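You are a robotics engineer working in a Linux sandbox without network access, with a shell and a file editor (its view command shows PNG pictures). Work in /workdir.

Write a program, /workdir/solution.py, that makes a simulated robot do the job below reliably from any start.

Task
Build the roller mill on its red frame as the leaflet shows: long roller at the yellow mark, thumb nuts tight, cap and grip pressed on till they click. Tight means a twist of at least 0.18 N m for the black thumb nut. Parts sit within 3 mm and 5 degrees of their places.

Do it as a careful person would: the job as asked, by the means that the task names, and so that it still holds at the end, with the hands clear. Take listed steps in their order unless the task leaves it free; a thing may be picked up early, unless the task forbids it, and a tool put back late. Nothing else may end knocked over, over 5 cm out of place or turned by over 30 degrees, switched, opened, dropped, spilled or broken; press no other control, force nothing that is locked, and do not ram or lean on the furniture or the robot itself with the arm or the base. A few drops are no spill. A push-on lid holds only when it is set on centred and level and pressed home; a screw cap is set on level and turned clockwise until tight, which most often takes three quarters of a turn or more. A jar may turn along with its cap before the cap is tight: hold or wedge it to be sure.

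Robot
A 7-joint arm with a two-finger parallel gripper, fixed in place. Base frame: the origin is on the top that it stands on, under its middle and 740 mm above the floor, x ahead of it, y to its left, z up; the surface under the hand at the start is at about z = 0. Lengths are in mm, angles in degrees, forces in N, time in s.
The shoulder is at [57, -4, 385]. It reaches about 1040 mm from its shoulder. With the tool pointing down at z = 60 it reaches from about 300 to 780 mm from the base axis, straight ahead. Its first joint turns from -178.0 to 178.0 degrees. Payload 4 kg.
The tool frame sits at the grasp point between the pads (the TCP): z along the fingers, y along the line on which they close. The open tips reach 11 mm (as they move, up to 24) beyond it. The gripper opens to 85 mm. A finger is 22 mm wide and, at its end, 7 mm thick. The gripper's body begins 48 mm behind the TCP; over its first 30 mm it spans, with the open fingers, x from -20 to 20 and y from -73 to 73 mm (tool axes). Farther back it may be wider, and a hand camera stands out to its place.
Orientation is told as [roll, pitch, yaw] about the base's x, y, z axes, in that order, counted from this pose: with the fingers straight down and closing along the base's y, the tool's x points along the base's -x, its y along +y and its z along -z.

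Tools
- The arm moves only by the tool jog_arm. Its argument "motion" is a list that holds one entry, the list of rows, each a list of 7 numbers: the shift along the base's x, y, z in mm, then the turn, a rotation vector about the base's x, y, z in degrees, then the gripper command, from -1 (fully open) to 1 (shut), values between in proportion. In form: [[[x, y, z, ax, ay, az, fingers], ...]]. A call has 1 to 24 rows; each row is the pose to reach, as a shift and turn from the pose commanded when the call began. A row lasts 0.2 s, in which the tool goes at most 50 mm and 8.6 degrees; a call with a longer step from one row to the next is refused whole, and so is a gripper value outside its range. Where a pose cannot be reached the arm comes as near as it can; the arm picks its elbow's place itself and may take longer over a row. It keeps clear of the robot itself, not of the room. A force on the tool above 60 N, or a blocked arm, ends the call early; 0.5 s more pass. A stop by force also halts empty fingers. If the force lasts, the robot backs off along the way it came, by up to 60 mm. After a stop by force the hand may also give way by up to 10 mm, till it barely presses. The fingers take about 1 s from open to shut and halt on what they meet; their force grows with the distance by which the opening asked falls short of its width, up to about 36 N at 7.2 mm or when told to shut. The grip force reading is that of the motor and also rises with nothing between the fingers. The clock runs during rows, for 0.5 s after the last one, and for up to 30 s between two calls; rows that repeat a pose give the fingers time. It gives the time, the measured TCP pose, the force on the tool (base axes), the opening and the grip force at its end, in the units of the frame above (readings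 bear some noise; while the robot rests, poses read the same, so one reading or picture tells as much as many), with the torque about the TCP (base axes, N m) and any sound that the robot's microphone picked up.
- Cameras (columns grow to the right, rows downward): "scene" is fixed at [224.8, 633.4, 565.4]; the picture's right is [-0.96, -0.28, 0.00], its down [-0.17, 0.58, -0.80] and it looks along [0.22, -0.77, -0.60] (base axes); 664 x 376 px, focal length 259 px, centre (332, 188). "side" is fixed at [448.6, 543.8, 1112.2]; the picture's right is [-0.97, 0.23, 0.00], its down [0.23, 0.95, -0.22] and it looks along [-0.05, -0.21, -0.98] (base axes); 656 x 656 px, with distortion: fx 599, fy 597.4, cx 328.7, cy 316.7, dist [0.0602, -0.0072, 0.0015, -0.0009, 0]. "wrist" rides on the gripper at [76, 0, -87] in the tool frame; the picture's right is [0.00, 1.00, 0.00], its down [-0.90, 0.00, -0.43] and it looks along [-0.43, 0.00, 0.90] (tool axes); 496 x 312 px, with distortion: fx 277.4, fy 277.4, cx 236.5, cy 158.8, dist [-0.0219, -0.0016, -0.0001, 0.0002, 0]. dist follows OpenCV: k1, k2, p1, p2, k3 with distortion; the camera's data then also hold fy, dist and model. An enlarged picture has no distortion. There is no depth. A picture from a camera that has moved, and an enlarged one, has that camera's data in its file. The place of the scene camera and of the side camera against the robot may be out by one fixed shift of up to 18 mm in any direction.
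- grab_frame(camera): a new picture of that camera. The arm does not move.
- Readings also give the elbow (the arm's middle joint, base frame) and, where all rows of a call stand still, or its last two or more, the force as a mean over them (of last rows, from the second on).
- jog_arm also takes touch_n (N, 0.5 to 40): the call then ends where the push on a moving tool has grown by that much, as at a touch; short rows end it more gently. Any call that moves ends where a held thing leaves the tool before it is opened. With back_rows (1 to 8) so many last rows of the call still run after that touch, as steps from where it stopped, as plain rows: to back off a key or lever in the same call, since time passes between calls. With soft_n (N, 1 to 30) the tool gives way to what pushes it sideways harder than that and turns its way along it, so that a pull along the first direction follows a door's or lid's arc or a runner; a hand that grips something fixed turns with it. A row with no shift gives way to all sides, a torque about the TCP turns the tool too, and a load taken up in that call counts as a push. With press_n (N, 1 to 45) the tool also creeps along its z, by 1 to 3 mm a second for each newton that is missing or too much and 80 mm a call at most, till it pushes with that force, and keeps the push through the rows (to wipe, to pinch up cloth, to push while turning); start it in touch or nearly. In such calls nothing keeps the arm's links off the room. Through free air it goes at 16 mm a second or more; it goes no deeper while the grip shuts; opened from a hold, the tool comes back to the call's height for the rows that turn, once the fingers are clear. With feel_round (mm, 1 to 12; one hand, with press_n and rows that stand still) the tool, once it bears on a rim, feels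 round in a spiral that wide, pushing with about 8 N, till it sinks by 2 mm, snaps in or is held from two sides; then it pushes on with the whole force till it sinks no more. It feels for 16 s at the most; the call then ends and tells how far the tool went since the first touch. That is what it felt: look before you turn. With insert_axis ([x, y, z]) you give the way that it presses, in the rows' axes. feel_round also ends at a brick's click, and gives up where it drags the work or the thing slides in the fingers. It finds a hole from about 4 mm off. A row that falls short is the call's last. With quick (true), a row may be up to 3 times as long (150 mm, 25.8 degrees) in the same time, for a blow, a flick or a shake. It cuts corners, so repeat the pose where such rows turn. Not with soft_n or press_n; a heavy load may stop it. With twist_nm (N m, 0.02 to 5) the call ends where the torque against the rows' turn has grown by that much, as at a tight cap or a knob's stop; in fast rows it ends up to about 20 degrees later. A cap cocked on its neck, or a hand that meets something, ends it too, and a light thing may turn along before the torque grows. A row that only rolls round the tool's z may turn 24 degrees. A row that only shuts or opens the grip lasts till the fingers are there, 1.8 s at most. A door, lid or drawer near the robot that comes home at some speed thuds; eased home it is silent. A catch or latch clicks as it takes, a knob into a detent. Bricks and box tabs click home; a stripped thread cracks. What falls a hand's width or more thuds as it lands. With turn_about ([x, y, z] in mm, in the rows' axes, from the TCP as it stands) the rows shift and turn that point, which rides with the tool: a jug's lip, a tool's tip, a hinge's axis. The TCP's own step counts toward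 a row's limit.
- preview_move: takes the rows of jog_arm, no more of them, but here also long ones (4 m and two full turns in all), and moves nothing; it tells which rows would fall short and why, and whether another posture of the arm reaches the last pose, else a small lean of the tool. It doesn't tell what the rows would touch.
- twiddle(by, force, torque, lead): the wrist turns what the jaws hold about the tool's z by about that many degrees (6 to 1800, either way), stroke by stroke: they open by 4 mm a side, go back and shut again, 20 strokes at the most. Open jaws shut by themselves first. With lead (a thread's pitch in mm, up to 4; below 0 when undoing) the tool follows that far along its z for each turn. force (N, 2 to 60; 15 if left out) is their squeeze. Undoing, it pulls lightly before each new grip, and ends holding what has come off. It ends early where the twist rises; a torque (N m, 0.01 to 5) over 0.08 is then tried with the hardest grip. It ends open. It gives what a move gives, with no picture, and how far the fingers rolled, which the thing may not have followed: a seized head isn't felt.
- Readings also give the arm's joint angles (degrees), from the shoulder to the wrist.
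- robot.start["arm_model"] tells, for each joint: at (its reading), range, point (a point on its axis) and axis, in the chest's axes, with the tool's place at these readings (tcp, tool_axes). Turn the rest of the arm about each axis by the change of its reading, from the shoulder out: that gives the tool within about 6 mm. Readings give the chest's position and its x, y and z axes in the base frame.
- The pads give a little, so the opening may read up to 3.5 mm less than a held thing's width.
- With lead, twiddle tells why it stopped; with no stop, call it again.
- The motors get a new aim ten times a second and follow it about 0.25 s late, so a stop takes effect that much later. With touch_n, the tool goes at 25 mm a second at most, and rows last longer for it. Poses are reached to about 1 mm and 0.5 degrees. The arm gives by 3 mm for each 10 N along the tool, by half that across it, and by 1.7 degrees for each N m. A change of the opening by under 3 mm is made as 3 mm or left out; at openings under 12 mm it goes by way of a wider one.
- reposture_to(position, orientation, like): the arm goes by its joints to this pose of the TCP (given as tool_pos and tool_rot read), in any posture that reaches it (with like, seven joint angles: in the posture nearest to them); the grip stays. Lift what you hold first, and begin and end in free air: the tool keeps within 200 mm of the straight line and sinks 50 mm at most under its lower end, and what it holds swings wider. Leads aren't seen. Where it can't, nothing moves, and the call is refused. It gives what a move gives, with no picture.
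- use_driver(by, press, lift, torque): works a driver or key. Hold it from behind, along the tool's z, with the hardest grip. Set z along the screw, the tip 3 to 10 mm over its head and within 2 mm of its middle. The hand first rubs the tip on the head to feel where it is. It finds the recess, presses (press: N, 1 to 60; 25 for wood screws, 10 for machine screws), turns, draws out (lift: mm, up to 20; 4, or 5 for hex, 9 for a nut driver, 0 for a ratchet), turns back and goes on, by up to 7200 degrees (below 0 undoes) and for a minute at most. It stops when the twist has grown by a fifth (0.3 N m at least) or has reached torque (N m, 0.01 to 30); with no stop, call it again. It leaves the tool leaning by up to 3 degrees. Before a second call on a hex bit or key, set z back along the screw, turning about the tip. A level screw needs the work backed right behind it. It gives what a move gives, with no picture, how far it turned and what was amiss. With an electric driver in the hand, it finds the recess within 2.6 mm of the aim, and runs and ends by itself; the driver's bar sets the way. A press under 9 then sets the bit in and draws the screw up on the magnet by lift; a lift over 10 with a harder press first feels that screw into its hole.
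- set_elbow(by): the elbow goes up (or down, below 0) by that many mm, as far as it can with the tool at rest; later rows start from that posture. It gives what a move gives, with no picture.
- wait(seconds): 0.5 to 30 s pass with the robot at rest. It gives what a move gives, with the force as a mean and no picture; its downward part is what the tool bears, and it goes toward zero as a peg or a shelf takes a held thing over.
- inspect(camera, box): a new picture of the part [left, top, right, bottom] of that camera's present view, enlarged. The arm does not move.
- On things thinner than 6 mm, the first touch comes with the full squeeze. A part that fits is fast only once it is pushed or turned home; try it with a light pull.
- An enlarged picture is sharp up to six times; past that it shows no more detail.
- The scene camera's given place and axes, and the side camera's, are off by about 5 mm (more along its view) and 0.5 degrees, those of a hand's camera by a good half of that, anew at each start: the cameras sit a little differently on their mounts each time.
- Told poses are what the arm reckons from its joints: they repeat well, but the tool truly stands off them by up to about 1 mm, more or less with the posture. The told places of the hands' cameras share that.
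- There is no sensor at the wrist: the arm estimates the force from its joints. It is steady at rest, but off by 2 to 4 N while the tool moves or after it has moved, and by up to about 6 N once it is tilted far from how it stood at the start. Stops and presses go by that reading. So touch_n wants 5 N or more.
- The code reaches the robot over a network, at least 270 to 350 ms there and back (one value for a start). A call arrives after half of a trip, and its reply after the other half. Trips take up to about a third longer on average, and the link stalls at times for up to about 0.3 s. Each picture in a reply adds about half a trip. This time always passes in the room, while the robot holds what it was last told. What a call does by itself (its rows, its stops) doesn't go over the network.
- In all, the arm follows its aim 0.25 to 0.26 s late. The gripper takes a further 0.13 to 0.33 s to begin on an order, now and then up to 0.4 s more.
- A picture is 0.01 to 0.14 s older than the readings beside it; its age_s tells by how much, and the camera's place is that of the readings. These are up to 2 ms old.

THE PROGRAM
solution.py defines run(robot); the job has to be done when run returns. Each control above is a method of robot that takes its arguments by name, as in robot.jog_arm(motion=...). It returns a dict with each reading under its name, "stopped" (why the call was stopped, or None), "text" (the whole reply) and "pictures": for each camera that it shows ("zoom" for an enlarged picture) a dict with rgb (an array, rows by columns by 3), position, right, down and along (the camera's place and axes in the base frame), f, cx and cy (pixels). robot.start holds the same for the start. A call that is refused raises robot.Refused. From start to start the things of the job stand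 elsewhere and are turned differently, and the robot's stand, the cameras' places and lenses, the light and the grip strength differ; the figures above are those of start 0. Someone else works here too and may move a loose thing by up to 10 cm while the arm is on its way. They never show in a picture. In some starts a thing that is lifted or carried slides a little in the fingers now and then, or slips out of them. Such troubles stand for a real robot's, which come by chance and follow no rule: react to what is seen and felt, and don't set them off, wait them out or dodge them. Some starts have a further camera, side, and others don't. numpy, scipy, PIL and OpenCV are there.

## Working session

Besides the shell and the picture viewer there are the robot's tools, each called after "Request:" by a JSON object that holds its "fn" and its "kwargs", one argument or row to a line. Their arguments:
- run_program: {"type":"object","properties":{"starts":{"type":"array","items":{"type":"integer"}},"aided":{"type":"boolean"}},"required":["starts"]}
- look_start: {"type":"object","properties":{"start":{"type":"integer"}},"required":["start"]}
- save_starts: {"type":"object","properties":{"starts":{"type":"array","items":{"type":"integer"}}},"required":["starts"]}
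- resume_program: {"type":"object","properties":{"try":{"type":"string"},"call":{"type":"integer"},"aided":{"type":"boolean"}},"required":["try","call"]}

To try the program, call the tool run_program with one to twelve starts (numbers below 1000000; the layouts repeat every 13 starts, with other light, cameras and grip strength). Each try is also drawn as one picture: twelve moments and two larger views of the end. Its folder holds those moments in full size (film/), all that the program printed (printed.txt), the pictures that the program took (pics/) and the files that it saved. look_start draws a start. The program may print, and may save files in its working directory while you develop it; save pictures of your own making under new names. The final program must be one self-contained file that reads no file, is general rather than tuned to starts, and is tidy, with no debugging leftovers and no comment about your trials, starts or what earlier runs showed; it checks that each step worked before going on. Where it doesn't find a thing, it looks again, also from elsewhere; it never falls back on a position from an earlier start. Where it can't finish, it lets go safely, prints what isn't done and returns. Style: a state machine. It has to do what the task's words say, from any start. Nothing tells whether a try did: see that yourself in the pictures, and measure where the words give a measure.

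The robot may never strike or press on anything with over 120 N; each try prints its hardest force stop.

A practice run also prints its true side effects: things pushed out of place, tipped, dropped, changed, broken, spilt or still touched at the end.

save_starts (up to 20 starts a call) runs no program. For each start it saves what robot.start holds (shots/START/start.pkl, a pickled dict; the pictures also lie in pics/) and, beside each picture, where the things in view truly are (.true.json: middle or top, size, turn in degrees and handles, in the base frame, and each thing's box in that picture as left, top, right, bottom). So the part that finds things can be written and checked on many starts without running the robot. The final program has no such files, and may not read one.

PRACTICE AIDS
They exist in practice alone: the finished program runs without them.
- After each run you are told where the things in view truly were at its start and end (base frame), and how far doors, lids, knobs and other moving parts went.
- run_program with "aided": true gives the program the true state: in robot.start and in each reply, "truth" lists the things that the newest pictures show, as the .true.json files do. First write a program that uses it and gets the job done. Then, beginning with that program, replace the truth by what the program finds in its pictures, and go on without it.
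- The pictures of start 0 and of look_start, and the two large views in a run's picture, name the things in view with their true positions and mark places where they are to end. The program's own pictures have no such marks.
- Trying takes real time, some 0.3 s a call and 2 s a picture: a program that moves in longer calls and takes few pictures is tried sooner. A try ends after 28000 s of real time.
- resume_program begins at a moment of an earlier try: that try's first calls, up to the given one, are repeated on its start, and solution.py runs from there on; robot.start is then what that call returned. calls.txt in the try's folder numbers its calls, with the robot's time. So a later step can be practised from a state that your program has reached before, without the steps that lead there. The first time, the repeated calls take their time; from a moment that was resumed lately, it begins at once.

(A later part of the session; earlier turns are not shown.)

Request:
{"fn": "run_program", "kwargs": {
  "starts": [0,3,6,10]
}}

```text
start 0: the program ran to its end; ended at 128 s after 61 calls; force stops 0; side effects: none; picture: runs/014_start0/film.png
truly, at the start (base frame, mm): bronze bush middle [414.0, 332.0, 9.0], turned 148.0 degrees; bronze bush middle [415.0, 63.0, 9.0], turned -7.0 degrees; long drive roller middle [679.0, 78.0, 69.0], turned 147.0 degrees; roller washer middle [647.0, 317.0, 39.0], turned -177.0 degrees; spacer tube middle [702.0, 319.0, 65.0], turned -177.0 degrees; cheek panel middle [707.0, 205.0, 65.0], turned -177.0 degrees; roller gear middle [-14.0, 263.0, 10.0], turned -135.0 degrees; bronze bush middle [472.0, 323.0, 9.0], turned -22.0 degrees; bronze bush middle [269.0, 394.0, 9.0], turned 139.0 degrees; short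 idler roller middle [579.0, 137.0, 60.0], turned 40.0 degrees; roller washer middle [649.0, 262.0, 39.0], turned -177.0 degrees; spacer tube middle [704.0, 265.0, 65.0], turned -177.0 degrees; cheek panel middle [657.0, 202.0, 65.0], turned -177.0 degrees; roller gear middle [150.0, 95.0, 10.0], turned 156.0 degrees; bearing plate middle [300.0, 48.0, 6.0], turned 174.0 degrees; crank arm middle [-126.0, 186.0, 18.0], turned -152.0 degrees
truly, at the end (base frame, mm): bronze bush middle [414.0, 332.0, 9.0], turned 148.0 degrees; bronze bush middle [415.0, 63.0, 9.0], turned -7.0 degrees; long drive roller middle [679.0, 78.0, 69.0], turned 147.0 degrees; roller washer middle [647.0, 317.0, 39.0], turned -177.0 degrees; spacer tube middle [702.0, 319.0, 65.0], turned -177.0 degrees; cheek panel middle [707.0, 205.0, 65.0], turned -177.0 degrees; roller gear middle [-14.0, 263.0, 10.0], turned -135.0 degrees; bronze bush middle [472.0, 323.0, 9.0], turned -22.0 degrees; bronze bush middle [269.0, 394.0, 9.0], turned 139.0 degrees; short idler roller middle [579.0, 137.0, 60.0], turned 40.0 degrees; roller washer middle [649.0, 262.0, 39.0], turned -177.0 degrees; spacer tube middle [704.0, 265.0, 65.0], turned -177.0 degrees; cheek panel middle [657.0, 202.0, 65.0], turned -177.0 degrees; roller gear middle [150.0, 95.0, 10.0], turned 156.0 degrees; bearing plate middle [300.0, 48.0, 6.0], turned 174.0 degrees; crank arm middle [-126.0, 186.0, 18.0], turned -152.0 degrees

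start 3: the program ran to its end; ended at 205 s after 103 calls; force stops 0; side effects: none; picture: runs/014_start3/film.png
truly, at the start (base frame, mm): bronze bush middle [357.0, 435.0, 9.0], turned 121.0 degrees; bronze bush middle [506.0, 493.0, 9.0], turned 87.0 degrees; long drive roller middle [705.0, 185.0, 69.0], turned -128.0 degrees; roller washer middle [698.0, 397.0, 39.0], turned 173.0 degrees; spacer tube middle [753.0, 390.0, 65.0], turned 173.0 degrees; cheek panel middle [738.0, 276.0, 65.0], turned 173.0 degrees; roller gear middle [455.0, 162.0, 10.0], turned 164.0 degrees; bronze bush middle [491.0, 363.0, 9.0], turned -66.0 degrees; bronze bush middle [487.0, 257.0, 23.0], turned -34.0 degrees; short idler roller middle [589.0, 125.0, 60.0], turned -35.0 degrees; roller washer middle [691.0, 342.0, 39.0], turned 173.0 degrees; spacer tube middle [746.0, 335.0, 65.0], turned 173.0 degrees; cheek panel middle [689.0, 282.0, 65.0], turned 173.0 degrees; roller gear middle [35.0, 480.0, 10.0], turned 87.0 degrees; bearing plate middle [261.0, 138.0, 6.0], turned 19.0 degrees; crank arm middle [114.0, 458.0, 18.0], turned 78.0 degrees
truly, at the end (base frame, mm): bronze bush middle [357.0, 435.0, 9.0], turned 121.0 degrees; bronze bush middle [506.0, 493.0, 9.0], turned 87.0 degrees; long drive roller middle [705.0, 185.0, 69.0], turned -128.0 degrees; roller washer middle [698.0, 397.0, 39.0], turned 173.0 degrees; spacer tube middle [753.0, 390.0, 65.0], turned 173.0 degrees; cheek panel middle [738.0, 276.0, 65.0], turned 173.0 degrees; roller gear middle [455.0, 162.0, 10.0], turned 164.0 degrees; bronze bush middle [491.0, 363.0, 9.0], turned -66.0 degrees; bronze bush middle [487.0, 257.0, 23.0], turned -34.0 degrees; short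 idler roller middle [589.0, 125.0, 60.0], turned -35.0 degrees; roller washer middle [691.0, 342.0, 39.0], turned 173.0 degrees; spacer tube middle [746.0, 335.0, 65.0], turned 173.0 degrees; cheek panel middle [689.0, 282.0, 65.0], turned 173.0 degrees; roller gear middle [35.0, 480.0, 10.0], turned 87.0 degrees; bearing plate middle [261.0, 138.0, 6.0], turned 19.0 degrees; crank arm middle [114.0, 458.0, 18.0], turned 78.0 degrees

start 6: the program ran to its end; ended at 116 s after 57 calls; force stops 0; side effects: none; picture: runs/014_start6/film.png
truly, at the start (base frame, mm): bronze bush middle [514.0, 427.0, 10.0], turned 12.0 degrees; bronze bush middle [519.0, 322.0, 9.0], turned 130.0 degrees; long drive roller middle [621.0, 95.0, 69.0], turned -161.0 degrees; roller washer middle [729.0, 309.0, 39.0], turned 165.0 degrees; spacer tube middle [782.0, 294.0, 65.0], turned 165.0 degrees; cheek panel middle [752.0, 183.0, 65.0], turned 165.0 degrees; roller gear middle [479.0, 384.0, 10.0], turned 106.0 degrees; bronze bush middle [688.0, 110.0, 9.0], turned 96.0 degrees; bronze bush middle [489.0, 133.0, 9.0], turned -124.0 degrees; short idler roller middle [588.0, 91.0, 16.0], turned -11.0 degrees; roller washer middle [715.0, 256.0, 39.0], turned 165.0 degrees; spacer tube middle [768.0, 241.0, 65.0], turned 165.0 degrees; cheek panel middle [704.0, 197.0, 65.0], turned 165.0 degrees; roller gear middle [251.0, 291.0, 10.0], turned 96.0 degrees; bearing plate middle [183.0, 128.0, 6.0], turned -6.0 degrees; crank arm middle [85.0, 272.0, 18.0], turned 65.0 degrees
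truly, at the end (base frame, mm): bronze bush middle [514.0, 427.0, 10.0], turned 12.0 degrees; bronze bush middle [519.0, 322.0, 9.0], turned 130.0 degrees; long drive roller middle [621.0, 95.0, 69.0], turned -161.0 degrees; roller washer middle [729.0, 309.0, 39.0], turned 165.0 degrees; spacer tube middle [782.0, 294.0, 65.0], turned 165.0 degrees; cheek panel middle [752.0, 183.0, 65.0], turned 165.0 degrees; roller gear middle [479.0, 384.0, 10.0], turned 106.0 degrees; bronze bush middle [688.0, 110.0, 9.0], turned 96.0 degrees; bronze bush middle [489.0, 133.0, 9.0], turned -124.0 degrees; short idler roller middle [588.0, 91.0, 16.0], turned -11.0 degrees; roller washer middle [715.0, 256.0, 39.0], turned 165.0 degrees; spacer tube middle [768.0, 241.0, 65.0], turned 165.0 degrees; cheek panel middle [704.0, 197.0, 65.0], turned 165.0 degrees; roller gear middle [251.0, 291.0, 10.0], turned 96.0 degrees; bearing plate middle [183.0, 128.0, 6.0], turned -6.0 degrees; crank arm middle [85.0, 272.0, 18.0], turned 65.0 degrees

start 10: the program ran to its end; ended at 130 s after 63 calls; force stops 0; side effects: none; picture: runs/014_start10/film.png
truly, at the start (base frame, mm): bronze bush middle [618.0, 422.0, 9.0], turned -87.0 degrees; bronze bush middle [520.0, 278.0, 9.0], turned -110.0 degrees; long drive roller middle [561.0, 136.0, 69.0], turned -65.0 degrees; roller washer middle [714.0, 333.0, 39.0], turned 171.0 degrees; spacer tube middle [768.0, 324.0, 65.0], turned 171.0 degrees; cheek panel middle [750.0, 210.0, 65.0], turned 171.0 degrees; roller gear middle [304.0, 343.0, 10.0], turned 22.0 degrees; bronze bush middle [508.0, 82.0, 9.0], turned 90.0 degrees; bronze bush middle [627.0, 85.0, 9.0], turned -97.0 degrees; short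 idler roller middle [497.0, 191.0, 74.0], turned 167.0 degrees; roller washer middle [705.0, 278.0, 39.0], turned 171.0 degrees; spacer tube middle [759.0, 270.0, 65.0], turned 171.0 degrees; cheek panel middle [700.0, 218.0, 65.0], turned 171.0 degrees; roller gear middle [235.0, 112.0, 10.0], turned 150.0 degrees; bearing plate middle [386.0, 97.0, 6.0], turned 178.0 degrees; crank arm middle [169.0, 206.0, 18.0], turned -156.0 degrees
truly, at the end (base frame, mm): bronze bush middle [618.0, 422.0, 9.0], turned -87.0 degrees; bronze bush middle [520.0, 278.0, 9.0], turned -110.0 degrees; long drive roller middle [561.0, 136.0, 69.0], turned -65.0 degrees; roller washer middle [714.0, 333.0, 39.0], turned 171.0 degrees; spacer tube middle [768.0, 324.0, 65.0], turned 171.0 degrees; cheek panel middle [750.0, 210.0, 65.0], turned 171.0 degrees; roller gear middle [304.0, 343.0, 10.0], turned 22.0 degrees; bronze bush middle [508.0, 82.0, 9.0], turned 90.0 degrees; bronze bush middle [627.0, 85.0, 9.0], turned -97.0 degrees; short idler roller middle [497.0, 191.0, 74.0], turned 167.0 degrees; roller washer middle [705.0, 278.0, 39.0], turned 171.0 degrees; spacer tube middle [759.0, 270.0, 65.0], turned 171.0 degrees; cheek panel middle [700.0, 218.0, 65.0], turned 171.0 degrees; roller gear middle [235.0, 112.0, 10.0], turned 150.0 degrees; bearing plate middle [386.0, 97.0, 6.0], turned 178.0 degrees; crank arm middle [169.0, 206.0, 18.0], turned -156.0 degrees
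```

```bash
cd /workdir; ls src dev; wc -l src/*; for s in 0 3 6 10; do echo == $s; grep -E "found|missing|ends|no route" runs/014_start$s/log.txt | cut -c1-170 | head -50; done
```

```text
dev:
debug.py
fix8.pkl
fix8b.pkl
lay.py
lib.py
m1.py
m10.py
m11.py
m12.py
m13.py
m2.py
m3.py
m4.py
m5.py
m6.py
m7.py
m8.py
m9.py
meas.py
mont.py
ov.py
s1.py
show.py
t1.py
t2.py
t3.py
t4.py
t5.py
x0.py
x1.py
x2.py
x3.py
x4.py

src:
a_geometry.py
b_shape.py
c_models.py
d_fit.py
e_kin.py
f_world.py
g_arm.py
h_find.py
i_plan.py
j_steps.py
   94 src/a_geometry.py
  135 src/b_shape.py
  181 src/c_models.py
  171 src/d_fit.py
   48 src/e_kin.py
   98 src/f_world.py
  173 src/g_arm.py
  278 src/h_find.py
  168 src/i_plan.py
   37 src/j_steps.py
 1383 total
== 0
[39] found bearing plate [298.28  46.41   5.94] 0.0
[52]     ends [0.3153813636904602, 0.7285007477870381]
[52] found short roller [576.45 135.56  59.51] 0.0
[55] found grip [ 74.27 290.34  11.12] 90.0
[57] found gear [-17.39 262.46  10.11] 0.0
[59] found thumb nut [272.92 331.76   8.09] 0.0
[61] found thumb nut [155.61 340.13   8.13] 0.0
[64] found bush [412.93  61.55   9.01] 180.0
[67] found bush [267.19 393.56   9.13] 0.0
[70] found cap [378.61 231.34   6.79] 0.0
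[76] found bush [470.18 322.1    9.09] 0.0
[81] found bush [412.11 331.22   9.15] 0.0
[92]     ends [0.6905769780896794, 0.434909504129686]
[92] found long roller [677.65  77.57  69.02] 0.0
[108] found crank [-128.04  184.12   18.  ] 0.0
[110] found gear [146.91  92.75   9.85] 0.0
[110] END missing [] 20
== 3
[37] found bearing plate [260.31 138.33   5.93] 0.0
[44] found crank [112.3  457.29  17.94] 0.0
[51]     ends [0.22754448982922099, 0.5997665304249867]
[51] found short roller [588.34 126.14  59.49] 0.0
[53] found gear [454.56 163.06   9.92] 0.0
[56] found bush [355.41 435.97   9.01] 0.0
[58] found thumb nut [213.74 457.57   8.01] 0.0
[61] found bush [489.56 364.35   9.1 ] 0.0
[63] found thumb nut [190.   359.72   8.02] 0.0
[66] found cap [264.7  390.54   6.62] 0.0
[72] found bush [504.65 494.41   8.99] 0.0
[80] found grip [113.16 227.4   10.85] 90.0
[90] missing ['long roller', 'gear', 'bush']
[126] found bush [485.73 258.93  22.63] 0.0
[162]     ends [0.7257592079583153, 0.47301811833709295]
[162] found long roller [703.88 186.16  69.  ] 0.0
[167] END missing ['gear'] 19
== 6
[39]     ends [0.742053650196046, 0.5243943886667425]
[39] found long roller [623.07  94.09  68.88] 0.0
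[45] found short roller [585.29  92.49  16.21] 90.0
[48] found gear [252.05 291.45  10.01] 0.0
[52] found bush [689.69 109.24   9.  ] 0.0
[56] found bush [520.82 321.79   9.03] 0.0
[57] found thumb nut [176.92 391.82   8.01] 0.0
[60] found cap [305.82 385.23   6.62] 0.0
[64] found bush [490.57 132.53   9.  ] 0.0
[68] found bearing plate [184.5  128.17   6.35] 0.0
[74] found crank [ 85.82 271.31  18.22] 0.0
[79] found gear [479.79 384.21  10.06] 0.0
[87] found bush [515.08 427.66  10.04] 73.0
[95] found grip [ 21.6  234.65  11.14] 90.0
[97] found thumb nut [179.82 252.64   8.11] 0.0
[97] END missing [] 20
== 10
[36] found bush [628.55  85.94   8.98] 0.0
[38] found thumb nut [597.2  104.99  14.05] 90.0
[40] found gear [304.42 343.97  10.01] 0.0
[53]     ends [0.2470989060568053, 0.5668007375321833]
[53] found short roller [497.37 192.52  73.42] 0.0
[55] found gear [235.15 112.3   10.13] 0.0
[62]     ends [0.5937233462256323, 0.48786864912234806]
[62] found long roller [562.05 137.15  69.03] 0.0
[65] found bush [520.75 279.34   9.04] 0.0
[68] found bush [509.03  82.81   9.03] 0.0
[72] found cap [192.   348.44   6.74] 0.0
[76] found bearing plate [387.14  97.88   6.28] 0.0
[79] found thumb nut [122.65 268.17   8.1 ] 0.0
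[81] found thumb nut [155.86 393.99   8.04] 0.0
[89] found bush [618.97 422.86   8.91] 0.0
[107] found crank [170.34 206.62  18.  ] 0.0
[110] found grip [-41.56 339.84  10.86] 90.0
[110] END missing [] 21
```

```bash
cd /workdir; cat src/a_geometry.py src/b_shape.py src/c_models.py
```

```text
"""Builds the roller mill from its leaflet, as a state machine.

Lengths are in mm, angles in degrees, forces in N. Poses are 4 x 4 matrices.
Every thing is found by fitting the edges of its model to pictures of the hand camera.
"""
from copy import copy
from dataclasses import dataclass
from enum import Enum, auto
from functools import cached_property, lru_cache
from itertools import islice, product

import cv2
import numpy as np
from scipy.spatial.transform import Rotation

# ---------------------------------------------------------------- geometry

UP = np.array([0.0, 0.0, 1.0])


def rigid(turn=None, at=(0, 0, 0)):
    pose = np.eye(4)
    pose[:3, 3] = at
    if turn is not None:
        pose[:3, :3] = turn
    return pose


def shift(x=0.0, y=0.0, z=0.0):
    return rigid(at=(x, y, z))


def spin(x=0.0, y=0.0, z=0.0):
    """A turn by this rotation vector."""
    return rigid(cv2.Rodrigues(np.radians([float(x), y, z]))[0])


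def nudge(six):
    return shift(*six[:3]) @ spin(*six[3:])


def inverse(pose):
    return rigid(pose[:3, :3].T, -pose[:3, :3].T @ pose[:3, 3])


def apply(pose, points):
    return np.asarray(points, float) @ pose[:3, :3].T + pose[:3, 3]


def rotvec(pose):
    return Rotation.from_matrix(pose[:3, :3]).as_rotvec(degrees=True)


def rotvec_between(poses, pose):
    return Rotation.from_matrix(poses[:, :3, :3] @ pose[:3, :3].T).as_rotvec(degrees=True)


def norm(vector):
    return np.linalg.norm(vector, axis=-1)


def unit(vector):
    return np.asarray(vector, float) / np.maximum(norm(vector), 1e-9)[..., None]


def wrap(angle, period=360.0):
    return (angle + period / 2) % period - period / 2


def bearing(vector):
    return np.degrees(np.arctan2(vector[1], vector[0]))


def heading(angle):
    return np.array([np.cos(np.radians(angle)), np.sin(np.radians(angle)), 0.0])


def angle_between(a, b):
    return np.degrees(np.arccos(np.clip(unit(a) @ unit(b), -1, 1)))


def swing(a, b):
    """The shortest turn that takes direction a to direction b."""
    return spin(*(unit(np.cross(a, b)) * angle_between(a, b)))


def turned_about(pose, point, turn):
    return shift(*point) @ turn @ shift(*-np.asarray(point)) @ pose


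def steps(low, high, step):
    return np.linspace(low, high, max(2, int(abs(high - low) / step + 1.87)))


# ---------------------------------------------------------------- shapes


class Shape:
    """A model made of upright cylinders and blocks, with the edges that a picture shows of it."""

    def __init__(self, step=1.0):
        self.step = step
        self.cylinders, self.blocks, self.flanks = [], [], []
        self.points, self.tangents = np.zeros((0, 3)), np.zeros((0, 3))

    def trace(self, points, tangents):
        self.points = np.vstack([self.points, points])
        self.tangents = np.vstack([self.tangents, np.broadcast_to(tangents, points.shape)])
        return self

    def line(self, a, b):
        a, b = np.array(a, float), np.array(b, float)
        count = max(2, int(norm(b - a) / self.step + 0.37))
        return self.trace(a + np.outer((np.arange(count) + 0.5) / count, b - a), unit(b - a))

    def outline(self, corners, z):
        for a, b in zip(corners, np.roll(corners, 1, axis=0)):
            self.line((*a, z), (*b, z))
        return self

    def rectangle(self, x0, x1, y0, y1, z):
        return self.outline([(x0, y0), (x1, y0), (x1, y1), (x0, y1)], z)

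    def hexagon(self, flats, z, down_to=None):
        """A hexagon with a corner on the x axis."""
        corners = [heading(60 * k)[:2] * flats / np.sqrt(3) for k in range(6)]
        for corner in corners if down_to is not None else ():
            self.line((*corner, z), (*corner, down_to))
        return self.outline(corners, z)

    def ring(self, radius, z, x=0.0, y=0.0):
        count = max(20, int(2 * np.pi * radius / self.step))
        radial = np.array([heading(a) for a in np.arange(count) * 360 / count])
        return self.trace(radial * radius + (x, y, z), np.cross(UP, radial))

    def core(self, radius, z0, z1, x=0.0, y=0.0):
        self.cylinders.append((x, y, radius, z0, z1))
        return self

    def cylinder(self, radius, z0, z1, x=0.0, y=0.0, top=0.0, foot=0.0):
        """A cylinder whose ends may be bevelled."""
        self.flanks.append((x, y, radius, z0 + foot, z1 - top))
        self.core(radius, z0 + foot, z1 - top, x, y)
        self.ring(radius, z0 + foot, x, y).ring(radius, z1 - top, x, y)
        if top:
            self.core(radius - top, z1 - top, z1, x, y).ring(radius - top, z1, x, y)
        if foot:
            self.core(radius - foot, z0, z0 + foot, x, y).ring(radius - foot, z0, x, y)
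        return self

    def solid(self, x0, x1, y0, y1, z0, z1):
        self.blocks.append(np.sort([(x0, y0, z0), (x1, y1, z1)], axis=0))
        return self

    def block(self, x0, x1, y0, y1, z0, z1):
        for x, y in product((x0, x1), (y0, y1)):
            self.line((x, y, z0), (x, y, z1))
        return self.solid(x0, x1, y0, y1, z0, z1).rectangle(x0, x1, y0, y1, z0).rectangle(x0, x1, y0, y1, z1)

    def edges(self, eye):
        """Points and directions of the edges that are seen from this place."""
        points, tangents = [self.points], [self.tangents]
        for x, y, radius, z0, z1 in self.flanks:
            away = eye[:2] - (x, y)
            if norm(away) > 1.2 * radius:
                heights = steps(z0, z1, self.step)[1:-1]
                for side in (-1, 1):
                    rim = heading(bearing(away) + side * np.degrees(np.arccos(radius / norm(away))))
                    points.append(rim * radius + (x, y, 0) + np.outer(heights, UP))
                    tangents.append(np.tile(UP, (len(heights), 1)))
        points, tangents = np.vstack(points), np.vstack(tangents)
        seen = ~self.hides(points, eye) & (abs(np.sum(unit(eye - points) * tangents, axis=1)) < 0.97)
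        return points[seen], tangents[seen]

    def hides(self, points, eye, grow=-0.08):
        """Whether the shape lies between each point and the eye."""
        ray = eye - points
        ray[ray == 0] = 1e-9
        hidden = np.zeros(len(points), bool)
        for low, high in self.blocks:
            a, b = (low - grow - points) / ray, (high + grow - points) / ray
            hidden |= np.maximum(np.minimum(a, b).max(1), 0) < np.minimum(np.maximum(a, b).min(1), 1)
        square = np.sum(ray[:, :2] ** 2, axis=1)
        for x, y, radius, z0, z1 in self.cylinders:
            off = points[:, :2] - (x, y)
            nearest = -np.sum(off * ray[:, :2], axis=1) / square
            half = np.sqrt(np.maximum(nearest ** 2 - (np.sum(off ** 2, axis=1) - (radius + grow) ** 2) / square, 0))
            a, b = (z0 - grow - points[:, 2]) / ray[:, 2], (z1 + grow - points[:, 2]) / ray[:, 2]
            enter = np.maximum(np.maximum(nearest - half, np.minimum(a, b)), 0)
            hidden |= enter < np.minimum(np.minimum(nearest + half, np.maximum(a, b)), 1)
        return hidden

    def distance(self, points):
        """How far each point lies outside the shape."""
        gaps = [abs(points - (low + high) / 2) - (high - low) / 2 for low, high in self.blocks]
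        gaps += [np.stack([norm(points[:, :2] - (x, y)) - radius, abs(points[:, 2] - (z0 + z1) / 2) - (z1 - z0) / 2], 1)
                 for x, y, radius, z0, z1 in self.cylinders]
        return np.min([norm(np.maximum(gap, 0)) + np.minimum(gap.max(1), 0) for gap in gaps], axis=0)

    @cached_property
    def hulls(self):
        """For each solid, points that span it."""
        circle = np.array([heading(a) for a in range(0, 360, 20)])
        return [np.array(list(product(*box.T))) for box in self.blocks] + [
            np.vstack([circle * radius + (x, y, z0), circle * radius + (x, y, z1)])
            for x, y, radius, z0, z1 in self.cylinders]

    @cached_property
    def ball(self):
        """The middle and the radius of a ball round the shape."""
        corners = np.vstack(self.hulls)
        middle = (corners.min(0) + corners.max(0)) / 2
        return middle, norm(corners - middle).max() + 1

    @cached_property
    def skin(self):
        """Points all over the surface."""
        step, patches = max(3.0, 2 * self.step), []
        for (low, high), face in product(self.blocks, range(3)):
            axes = [(low[k], high[k]) if k == face else steps(low[k], high[k], step) for k in range(3)]
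            patches.append(np.stack(np.meshgrid(*axes), -1).reshape(-1, 3))
        for x, y, radius, z0, z1 in self.cylinders:
            circle = np.array([heading(a) for a in steps(0, 360, min(30, np.degrees(step / radius)))])
            patches += [circle * radius + (x, y, z) for z in steps(z0, z1, step)]
            patches += [circle * r + (x, y, z) for r in steps(0, radius, 2 * step)[1:-1] for z in (z0, z1)]
        points = np.vstack(patches)
        return points[self.distance(points) > -0.5]


# ---------------------------------------------------------------- the things of the job

HOLE, SLOT, ROD, CRANK_PIN = 17.0, 41.5, 66.0, 66.3
MARK = [(20.9, 39, 14.3), (17, 43, 14.3), (25, 43, 14.3)]  # points of the yellow mark on the frame
LEAFLET_LEAN = 30


@dataclass(eq=False)
class Kind:
    """A sort of thing. Its z axis is the one that points up in the finished mill."""
    name: str
    shape: Shape
    pinches: tuple = ()  # where the pads may take it: (x, lowest z, highest z, width along y)
    tilts: tuple = (0,)  # the turns about y at which it rests on a level top
    period: int = 0  # the turn about z after which it looks the same; 0 for a round thing
    warm: bool = False  # bronze, wood, yellow or red, rather than grey
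    berth: float = 0.0  # the room that the hand always leaves it

    @cached_property
    def corners(self):
        return np.vstack(self.shape.hulls)

    @cached_property
    def middle(self):
        return (self.corners.min(0) + self.corners.max(0)) / 2

    @cached_property
    def size(self):
        return np.ptp(self.corners, axis=0)

    def resting(self, tilt):
        """Its pose on a level top, with its middle over the origin."""
        pose = spin(y=tilt) @ shift(*-self.middle)
        return shift(z=-apply(pose, self.corners)[:, 2].min()) @ pose


@dataclass(eq=False)
class Thing:
    kind: Kind
    pose: np.ndarray
    loose: bool = True

    @property
    def middle(self):
        return apply(self.pose, self.kind.middle)

    @property
    def corners(self):
        return apply(self.pose, self.kind.corners)

    @property
    def tilt(self):
        return angle_between(self.pose[:3, 2], UP)


def frame_shape():
    """The frame on its board; the yellow mark lies at +x, +y."""
    shape = Shape(1.5).solid(-110, 110, -50, 50, 0, 14).rectangle(-109.7, 109.7, -49.7, 49.7, 14)
    shape.solid(-83, 83, -28.9, 28.9, 14, 30).rectangle(-83, 83, -28.9, 28.9, 30).solid(-131, 131, -12, 12, 0, 4)
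    for side in (-1, 1):
        shape.ring(8.5, 30, side * HOLE).core(4, 30, 125.3, side * ROD).ring(3.05, 126.3, side * ROD)
        x = side * SLOT
        shape.solid(x - 5.7, x + 5.7, -28.3, 28.3, 30, 41.5).rectangle(x - 5.7, x + 5.7, -28.3, 28.3, 41.5)
        shape.rectangle(x - 3.05, x + 3.05, -25.5, 25.5, 41.5)
    return shape.rectangle(6, 35.8, 31.6, 47.5, 14.3).outline([(20.9, 32.3), (9.2, 46.4), (32.6, 46.4)], 14.3)


def tray_shape():
    shape = Shape(2).solid(-110, 110, -95, 95, 0, 28).rectangle(-110, 110, -95, 95, 28)
    for x in (-80, -25):
        shape.ring(9, 28, x, 60).ring(9, 28, x, 5).ring(6, 28, x, -60)
    for y in (60, 5):
        shape.core(7, 28, 36, 30, y).core(3.4, 36, 43.7, 30, y).core(3.4, 28, 50, 85, y)
    return shape.solid(29, 41, -84, -26, 28, 40).solid(79, 91, -84, -26, 28, 40)


def leaflet_shape():
    """The leaflet's sheet, with z up along it and y toward its reader."""
    shape = Shape(5).solid(-210, 210, -130, 0, 0, 297)
    for x in (-210, 210):
        shape.line((x, 0, 0), (x, 0, 297))
    return shape.line((-210, 0, 0), (210, 0, 0)).line((-210, 0, 297), (210, 0, 297))


def roller_shape(hexagon_top):
    shape = Shape(0.8).cylinder(5, 0, 14).cylinder(16.2, 14, 74, top=1, foot=1).cylinder(5, 74, 100.3)
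    return shape.core(4.6, 100.3, hexagon_top)


def shaft_end(hexagon_top):
    """The hexagon of a roller's shaft, which shows how the roller is turned."""
    return Shape(0.4).core(4.2, 100, hexagon_top - 1.1).hexagon(8.66, hexagon_top - 1, 102)


def gear_shape():
    tooth = [(13.55, -2.8, 0), (19.65, -1.05, 0), (19.65, 1.05, 0), (13.55, 2.8, 0)]
    teeth = np.vstack([apply(spin(z=30 * k), tooth) for k in range(12)])[:, :2]
    return Shape(0.6).core(19.6, 0, 8).outline(teeth, 8).cylinder(9.55, 8, 20).hexagon(9.05, 20)


def crank_shape():
    shape = Shape(0.8).cylinder(10.55, 0, 10).cylinder(4, 9, 36, CRANK_PIN, top=0.75).solid(8, 75.7, -6.5, 6.5, 0, 8.9)
    for a, b in (((9, -6.55), (75.8, -6.55)), ((75.8, -6.55), (75.8, 6.55)), ((75.8, 6.55), (9, 6.55))):
        shape.line((*a, 8.9), (*b, 8.9))
    return shape.outline([heading(30 + 60 * k)[:2] * 5.22 for k in range(6)], 10)


def plate_shape():
    shape = Shape(1.2).solid(-83, 83, -28, 28, 0, 12).rectangle(-83, 83, -28, 28, 12)
    for side in (-1, 1):
        shape.ring(8.5, 12, side * HOLE).ring(4.7, 12, side * ROD)
    return shape


FRAME = Kind("frame", frame_shape(), period=360)
TRAY = Kind("tray", tray_shape(), period=360)
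LEAFLET = Kind("leaflet", leaflet_shape(), period=360, berth=6)
BUSH = Kind("bush", Shape(0.6).cylinder(8, 0, 10.5, foot=1).cylinder(11, 10.5, 18, top=0.5).ring(6.55, 18).ring(5.6, 0),
            ((0, 11, 17.6, 22), (0, 1, 10, 16)), (0, 73, 180), warm=True)
PANEL = Kind("cheek panel", Shape(1.2).block(-2.4, 2.4, -24.9, 24.9, 0, 73.3), ((0, 50, 72, 50),), (0, 90), 180)
LONG_ROLLER = Kind("long roller", roller_shape(129).cylinder(3.4, 129, 138, top=0.75), ((0, 77, 112, 10),), (0, 90))
SHORT_ROLLER = Kind("short roller", roller_shape(119).ring(3.6, 119), ((0, 77, 112, 10),), (0, 90))
WASHER = Kind("washer", Shape(0.6).cylinder(11.9, 0, 5).ring(6.1, 5), ((0, 0, 5, 24),))
TUBE = Kind("spacer tube", Shape(0.8).cylinder(7.9, 0, 74).ring(4.6, 74).ring(4.6, 0), ((0, 50, 73, 16),), (0, 90))
PLATE = Kind("bearing plate", plate_shape(), ((0, 1.5, 12, 56), (-30, 1.5, 12, 56), (30, 1.5, 12, 56)), period=180, warm=True)
NUT = Kind("thumb nut", Shape(0.6).cylinder(9, 0, 4.6).cylinder(14.1, 4.6, 16.2, top=0.5).ring(4.85, 16.2).ring(4.85, 0),
           ((0, 5, 15.6, 28.5),), (0, 90, 180))
GEAR = Kind("gear", gear_shape(), ((0, 9.5, 20, 19),), period=60)
CRANK = Kind("crank", crank_shape(), ((24, 1.3, 8.9, 13),), period=360)
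CAP = Kind("cap", Shape(0.6).cylinder(9.55, 0, 13.8, top=2).ring(4, 0), ((0, 1.3, 11.6, 19),), (0, 90, 180), warm=True)
GRIP = Kind("grip", Shape(0.7).cylinder(11.05, 0, 40.1, top=3, foot=1).ring(5.3, 0).ring(11.05, 28.1),
            ((0, 12, 36, 22),), (0, 90, 180), warm=True)

MIRRORS = (LONG_ROLLER, SHORT_ROLLER, TUBE)  # their flanks take on the colours round them
SHAFT_ENDS = {LONG_ROLLER: shaft_end(130).cylinder(3.4, 130, 138, top=0.75),
              SHORT_ROLLER: shaft_end(119).hexagon(6.65, 119)}
TRAY_PLACES = [(WASHER, (30, 60, 36.3)), (WASHER, (30, 5, 36.3)), (TUBE, (85, 60, 28)), (TUBE, (85, 5, 28)),
               (PANEL, (35, -55, 28)), (PANEL, (85, -55, 28))]

# ---------------------------------------------------------------- the robot's own shape

STAND = Kind("stand", Shape(20).solid(-92, 122, -136, 217, 68, 102).core(122, 0, 68).core(52, 100, 300, 58)
             .core(30, 100, 1500, -58, 170).core(47, 100, 112, -58, 170), berth=4)
HAND_BODY = (Shape(4.5).solid(-22, 22, -77, 77, -102, -51).core(43, -170, -98).core(50, -340, -170)
             .solid(-59, -30, -19, 19, -170, -83).solid(38, 102, -16, 16, -170, -84).solid(30, 80, -49, 49, -178, -140))
CAMERA_ON_HAND = np.array([76.0, 0.0, -87.0])


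def tip(gap):
    """How far the fingertips reach beyond the TCP."""
    return np.sqrt(57.15 ** 2 - (gap / 2 - 6.2) ** 2) - 32.75


@lru_cache(maxsize=None)
def fingers(gap):
    shape, inner, end = Shape(1.5), gap / 2, tip(gap)
    for side in (-1, 1):
        shape.solid(-11, 11, side * inner, side * (inner + 7), end - 38, end)
        shape.solid(-8, 8, side * (inner + 7), side * (inner + 13), end - 38, end - 6.5)
        shape.solid(-14, 14, side * (inner + 1), side * (inner + 20), -50, end - 38)
        shape.solid(-14, 14, side * (inner + 20), side * (inner + 33), -50, end - 43)
        shape.solid(-15, 15, side * (inner + 33), side * min(inner + 52, 76), -51, end - 54)
    return shape.solid(-20, 20, -26, 26, -51, -48)


@lru_cache(maxsize=None)
def hand_points(gap):
    return np.vstack([fingers(gap).skin, HAND_BODY.skin])


def pad_sides(gap):
    """The grey sides of the pads, which the hand camera sees in every picture."""
    shape, end = Shape(1.0), tip(gap)
    for side in (-1, 1):
        for out in (1.85, 7.0):
            shape.line((11, side * (gap / 2 + out), end - 36), (11, side * (gap / 2 + out), end - 5))
        for z in (end - 36.95, end - 2.6):
            shape.trace(np.array([(11, side * (gap / 2 + out), z) for out in np.linspace(2.4, 6.4, 20)]), (0, 1, 0))
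    return shape
```

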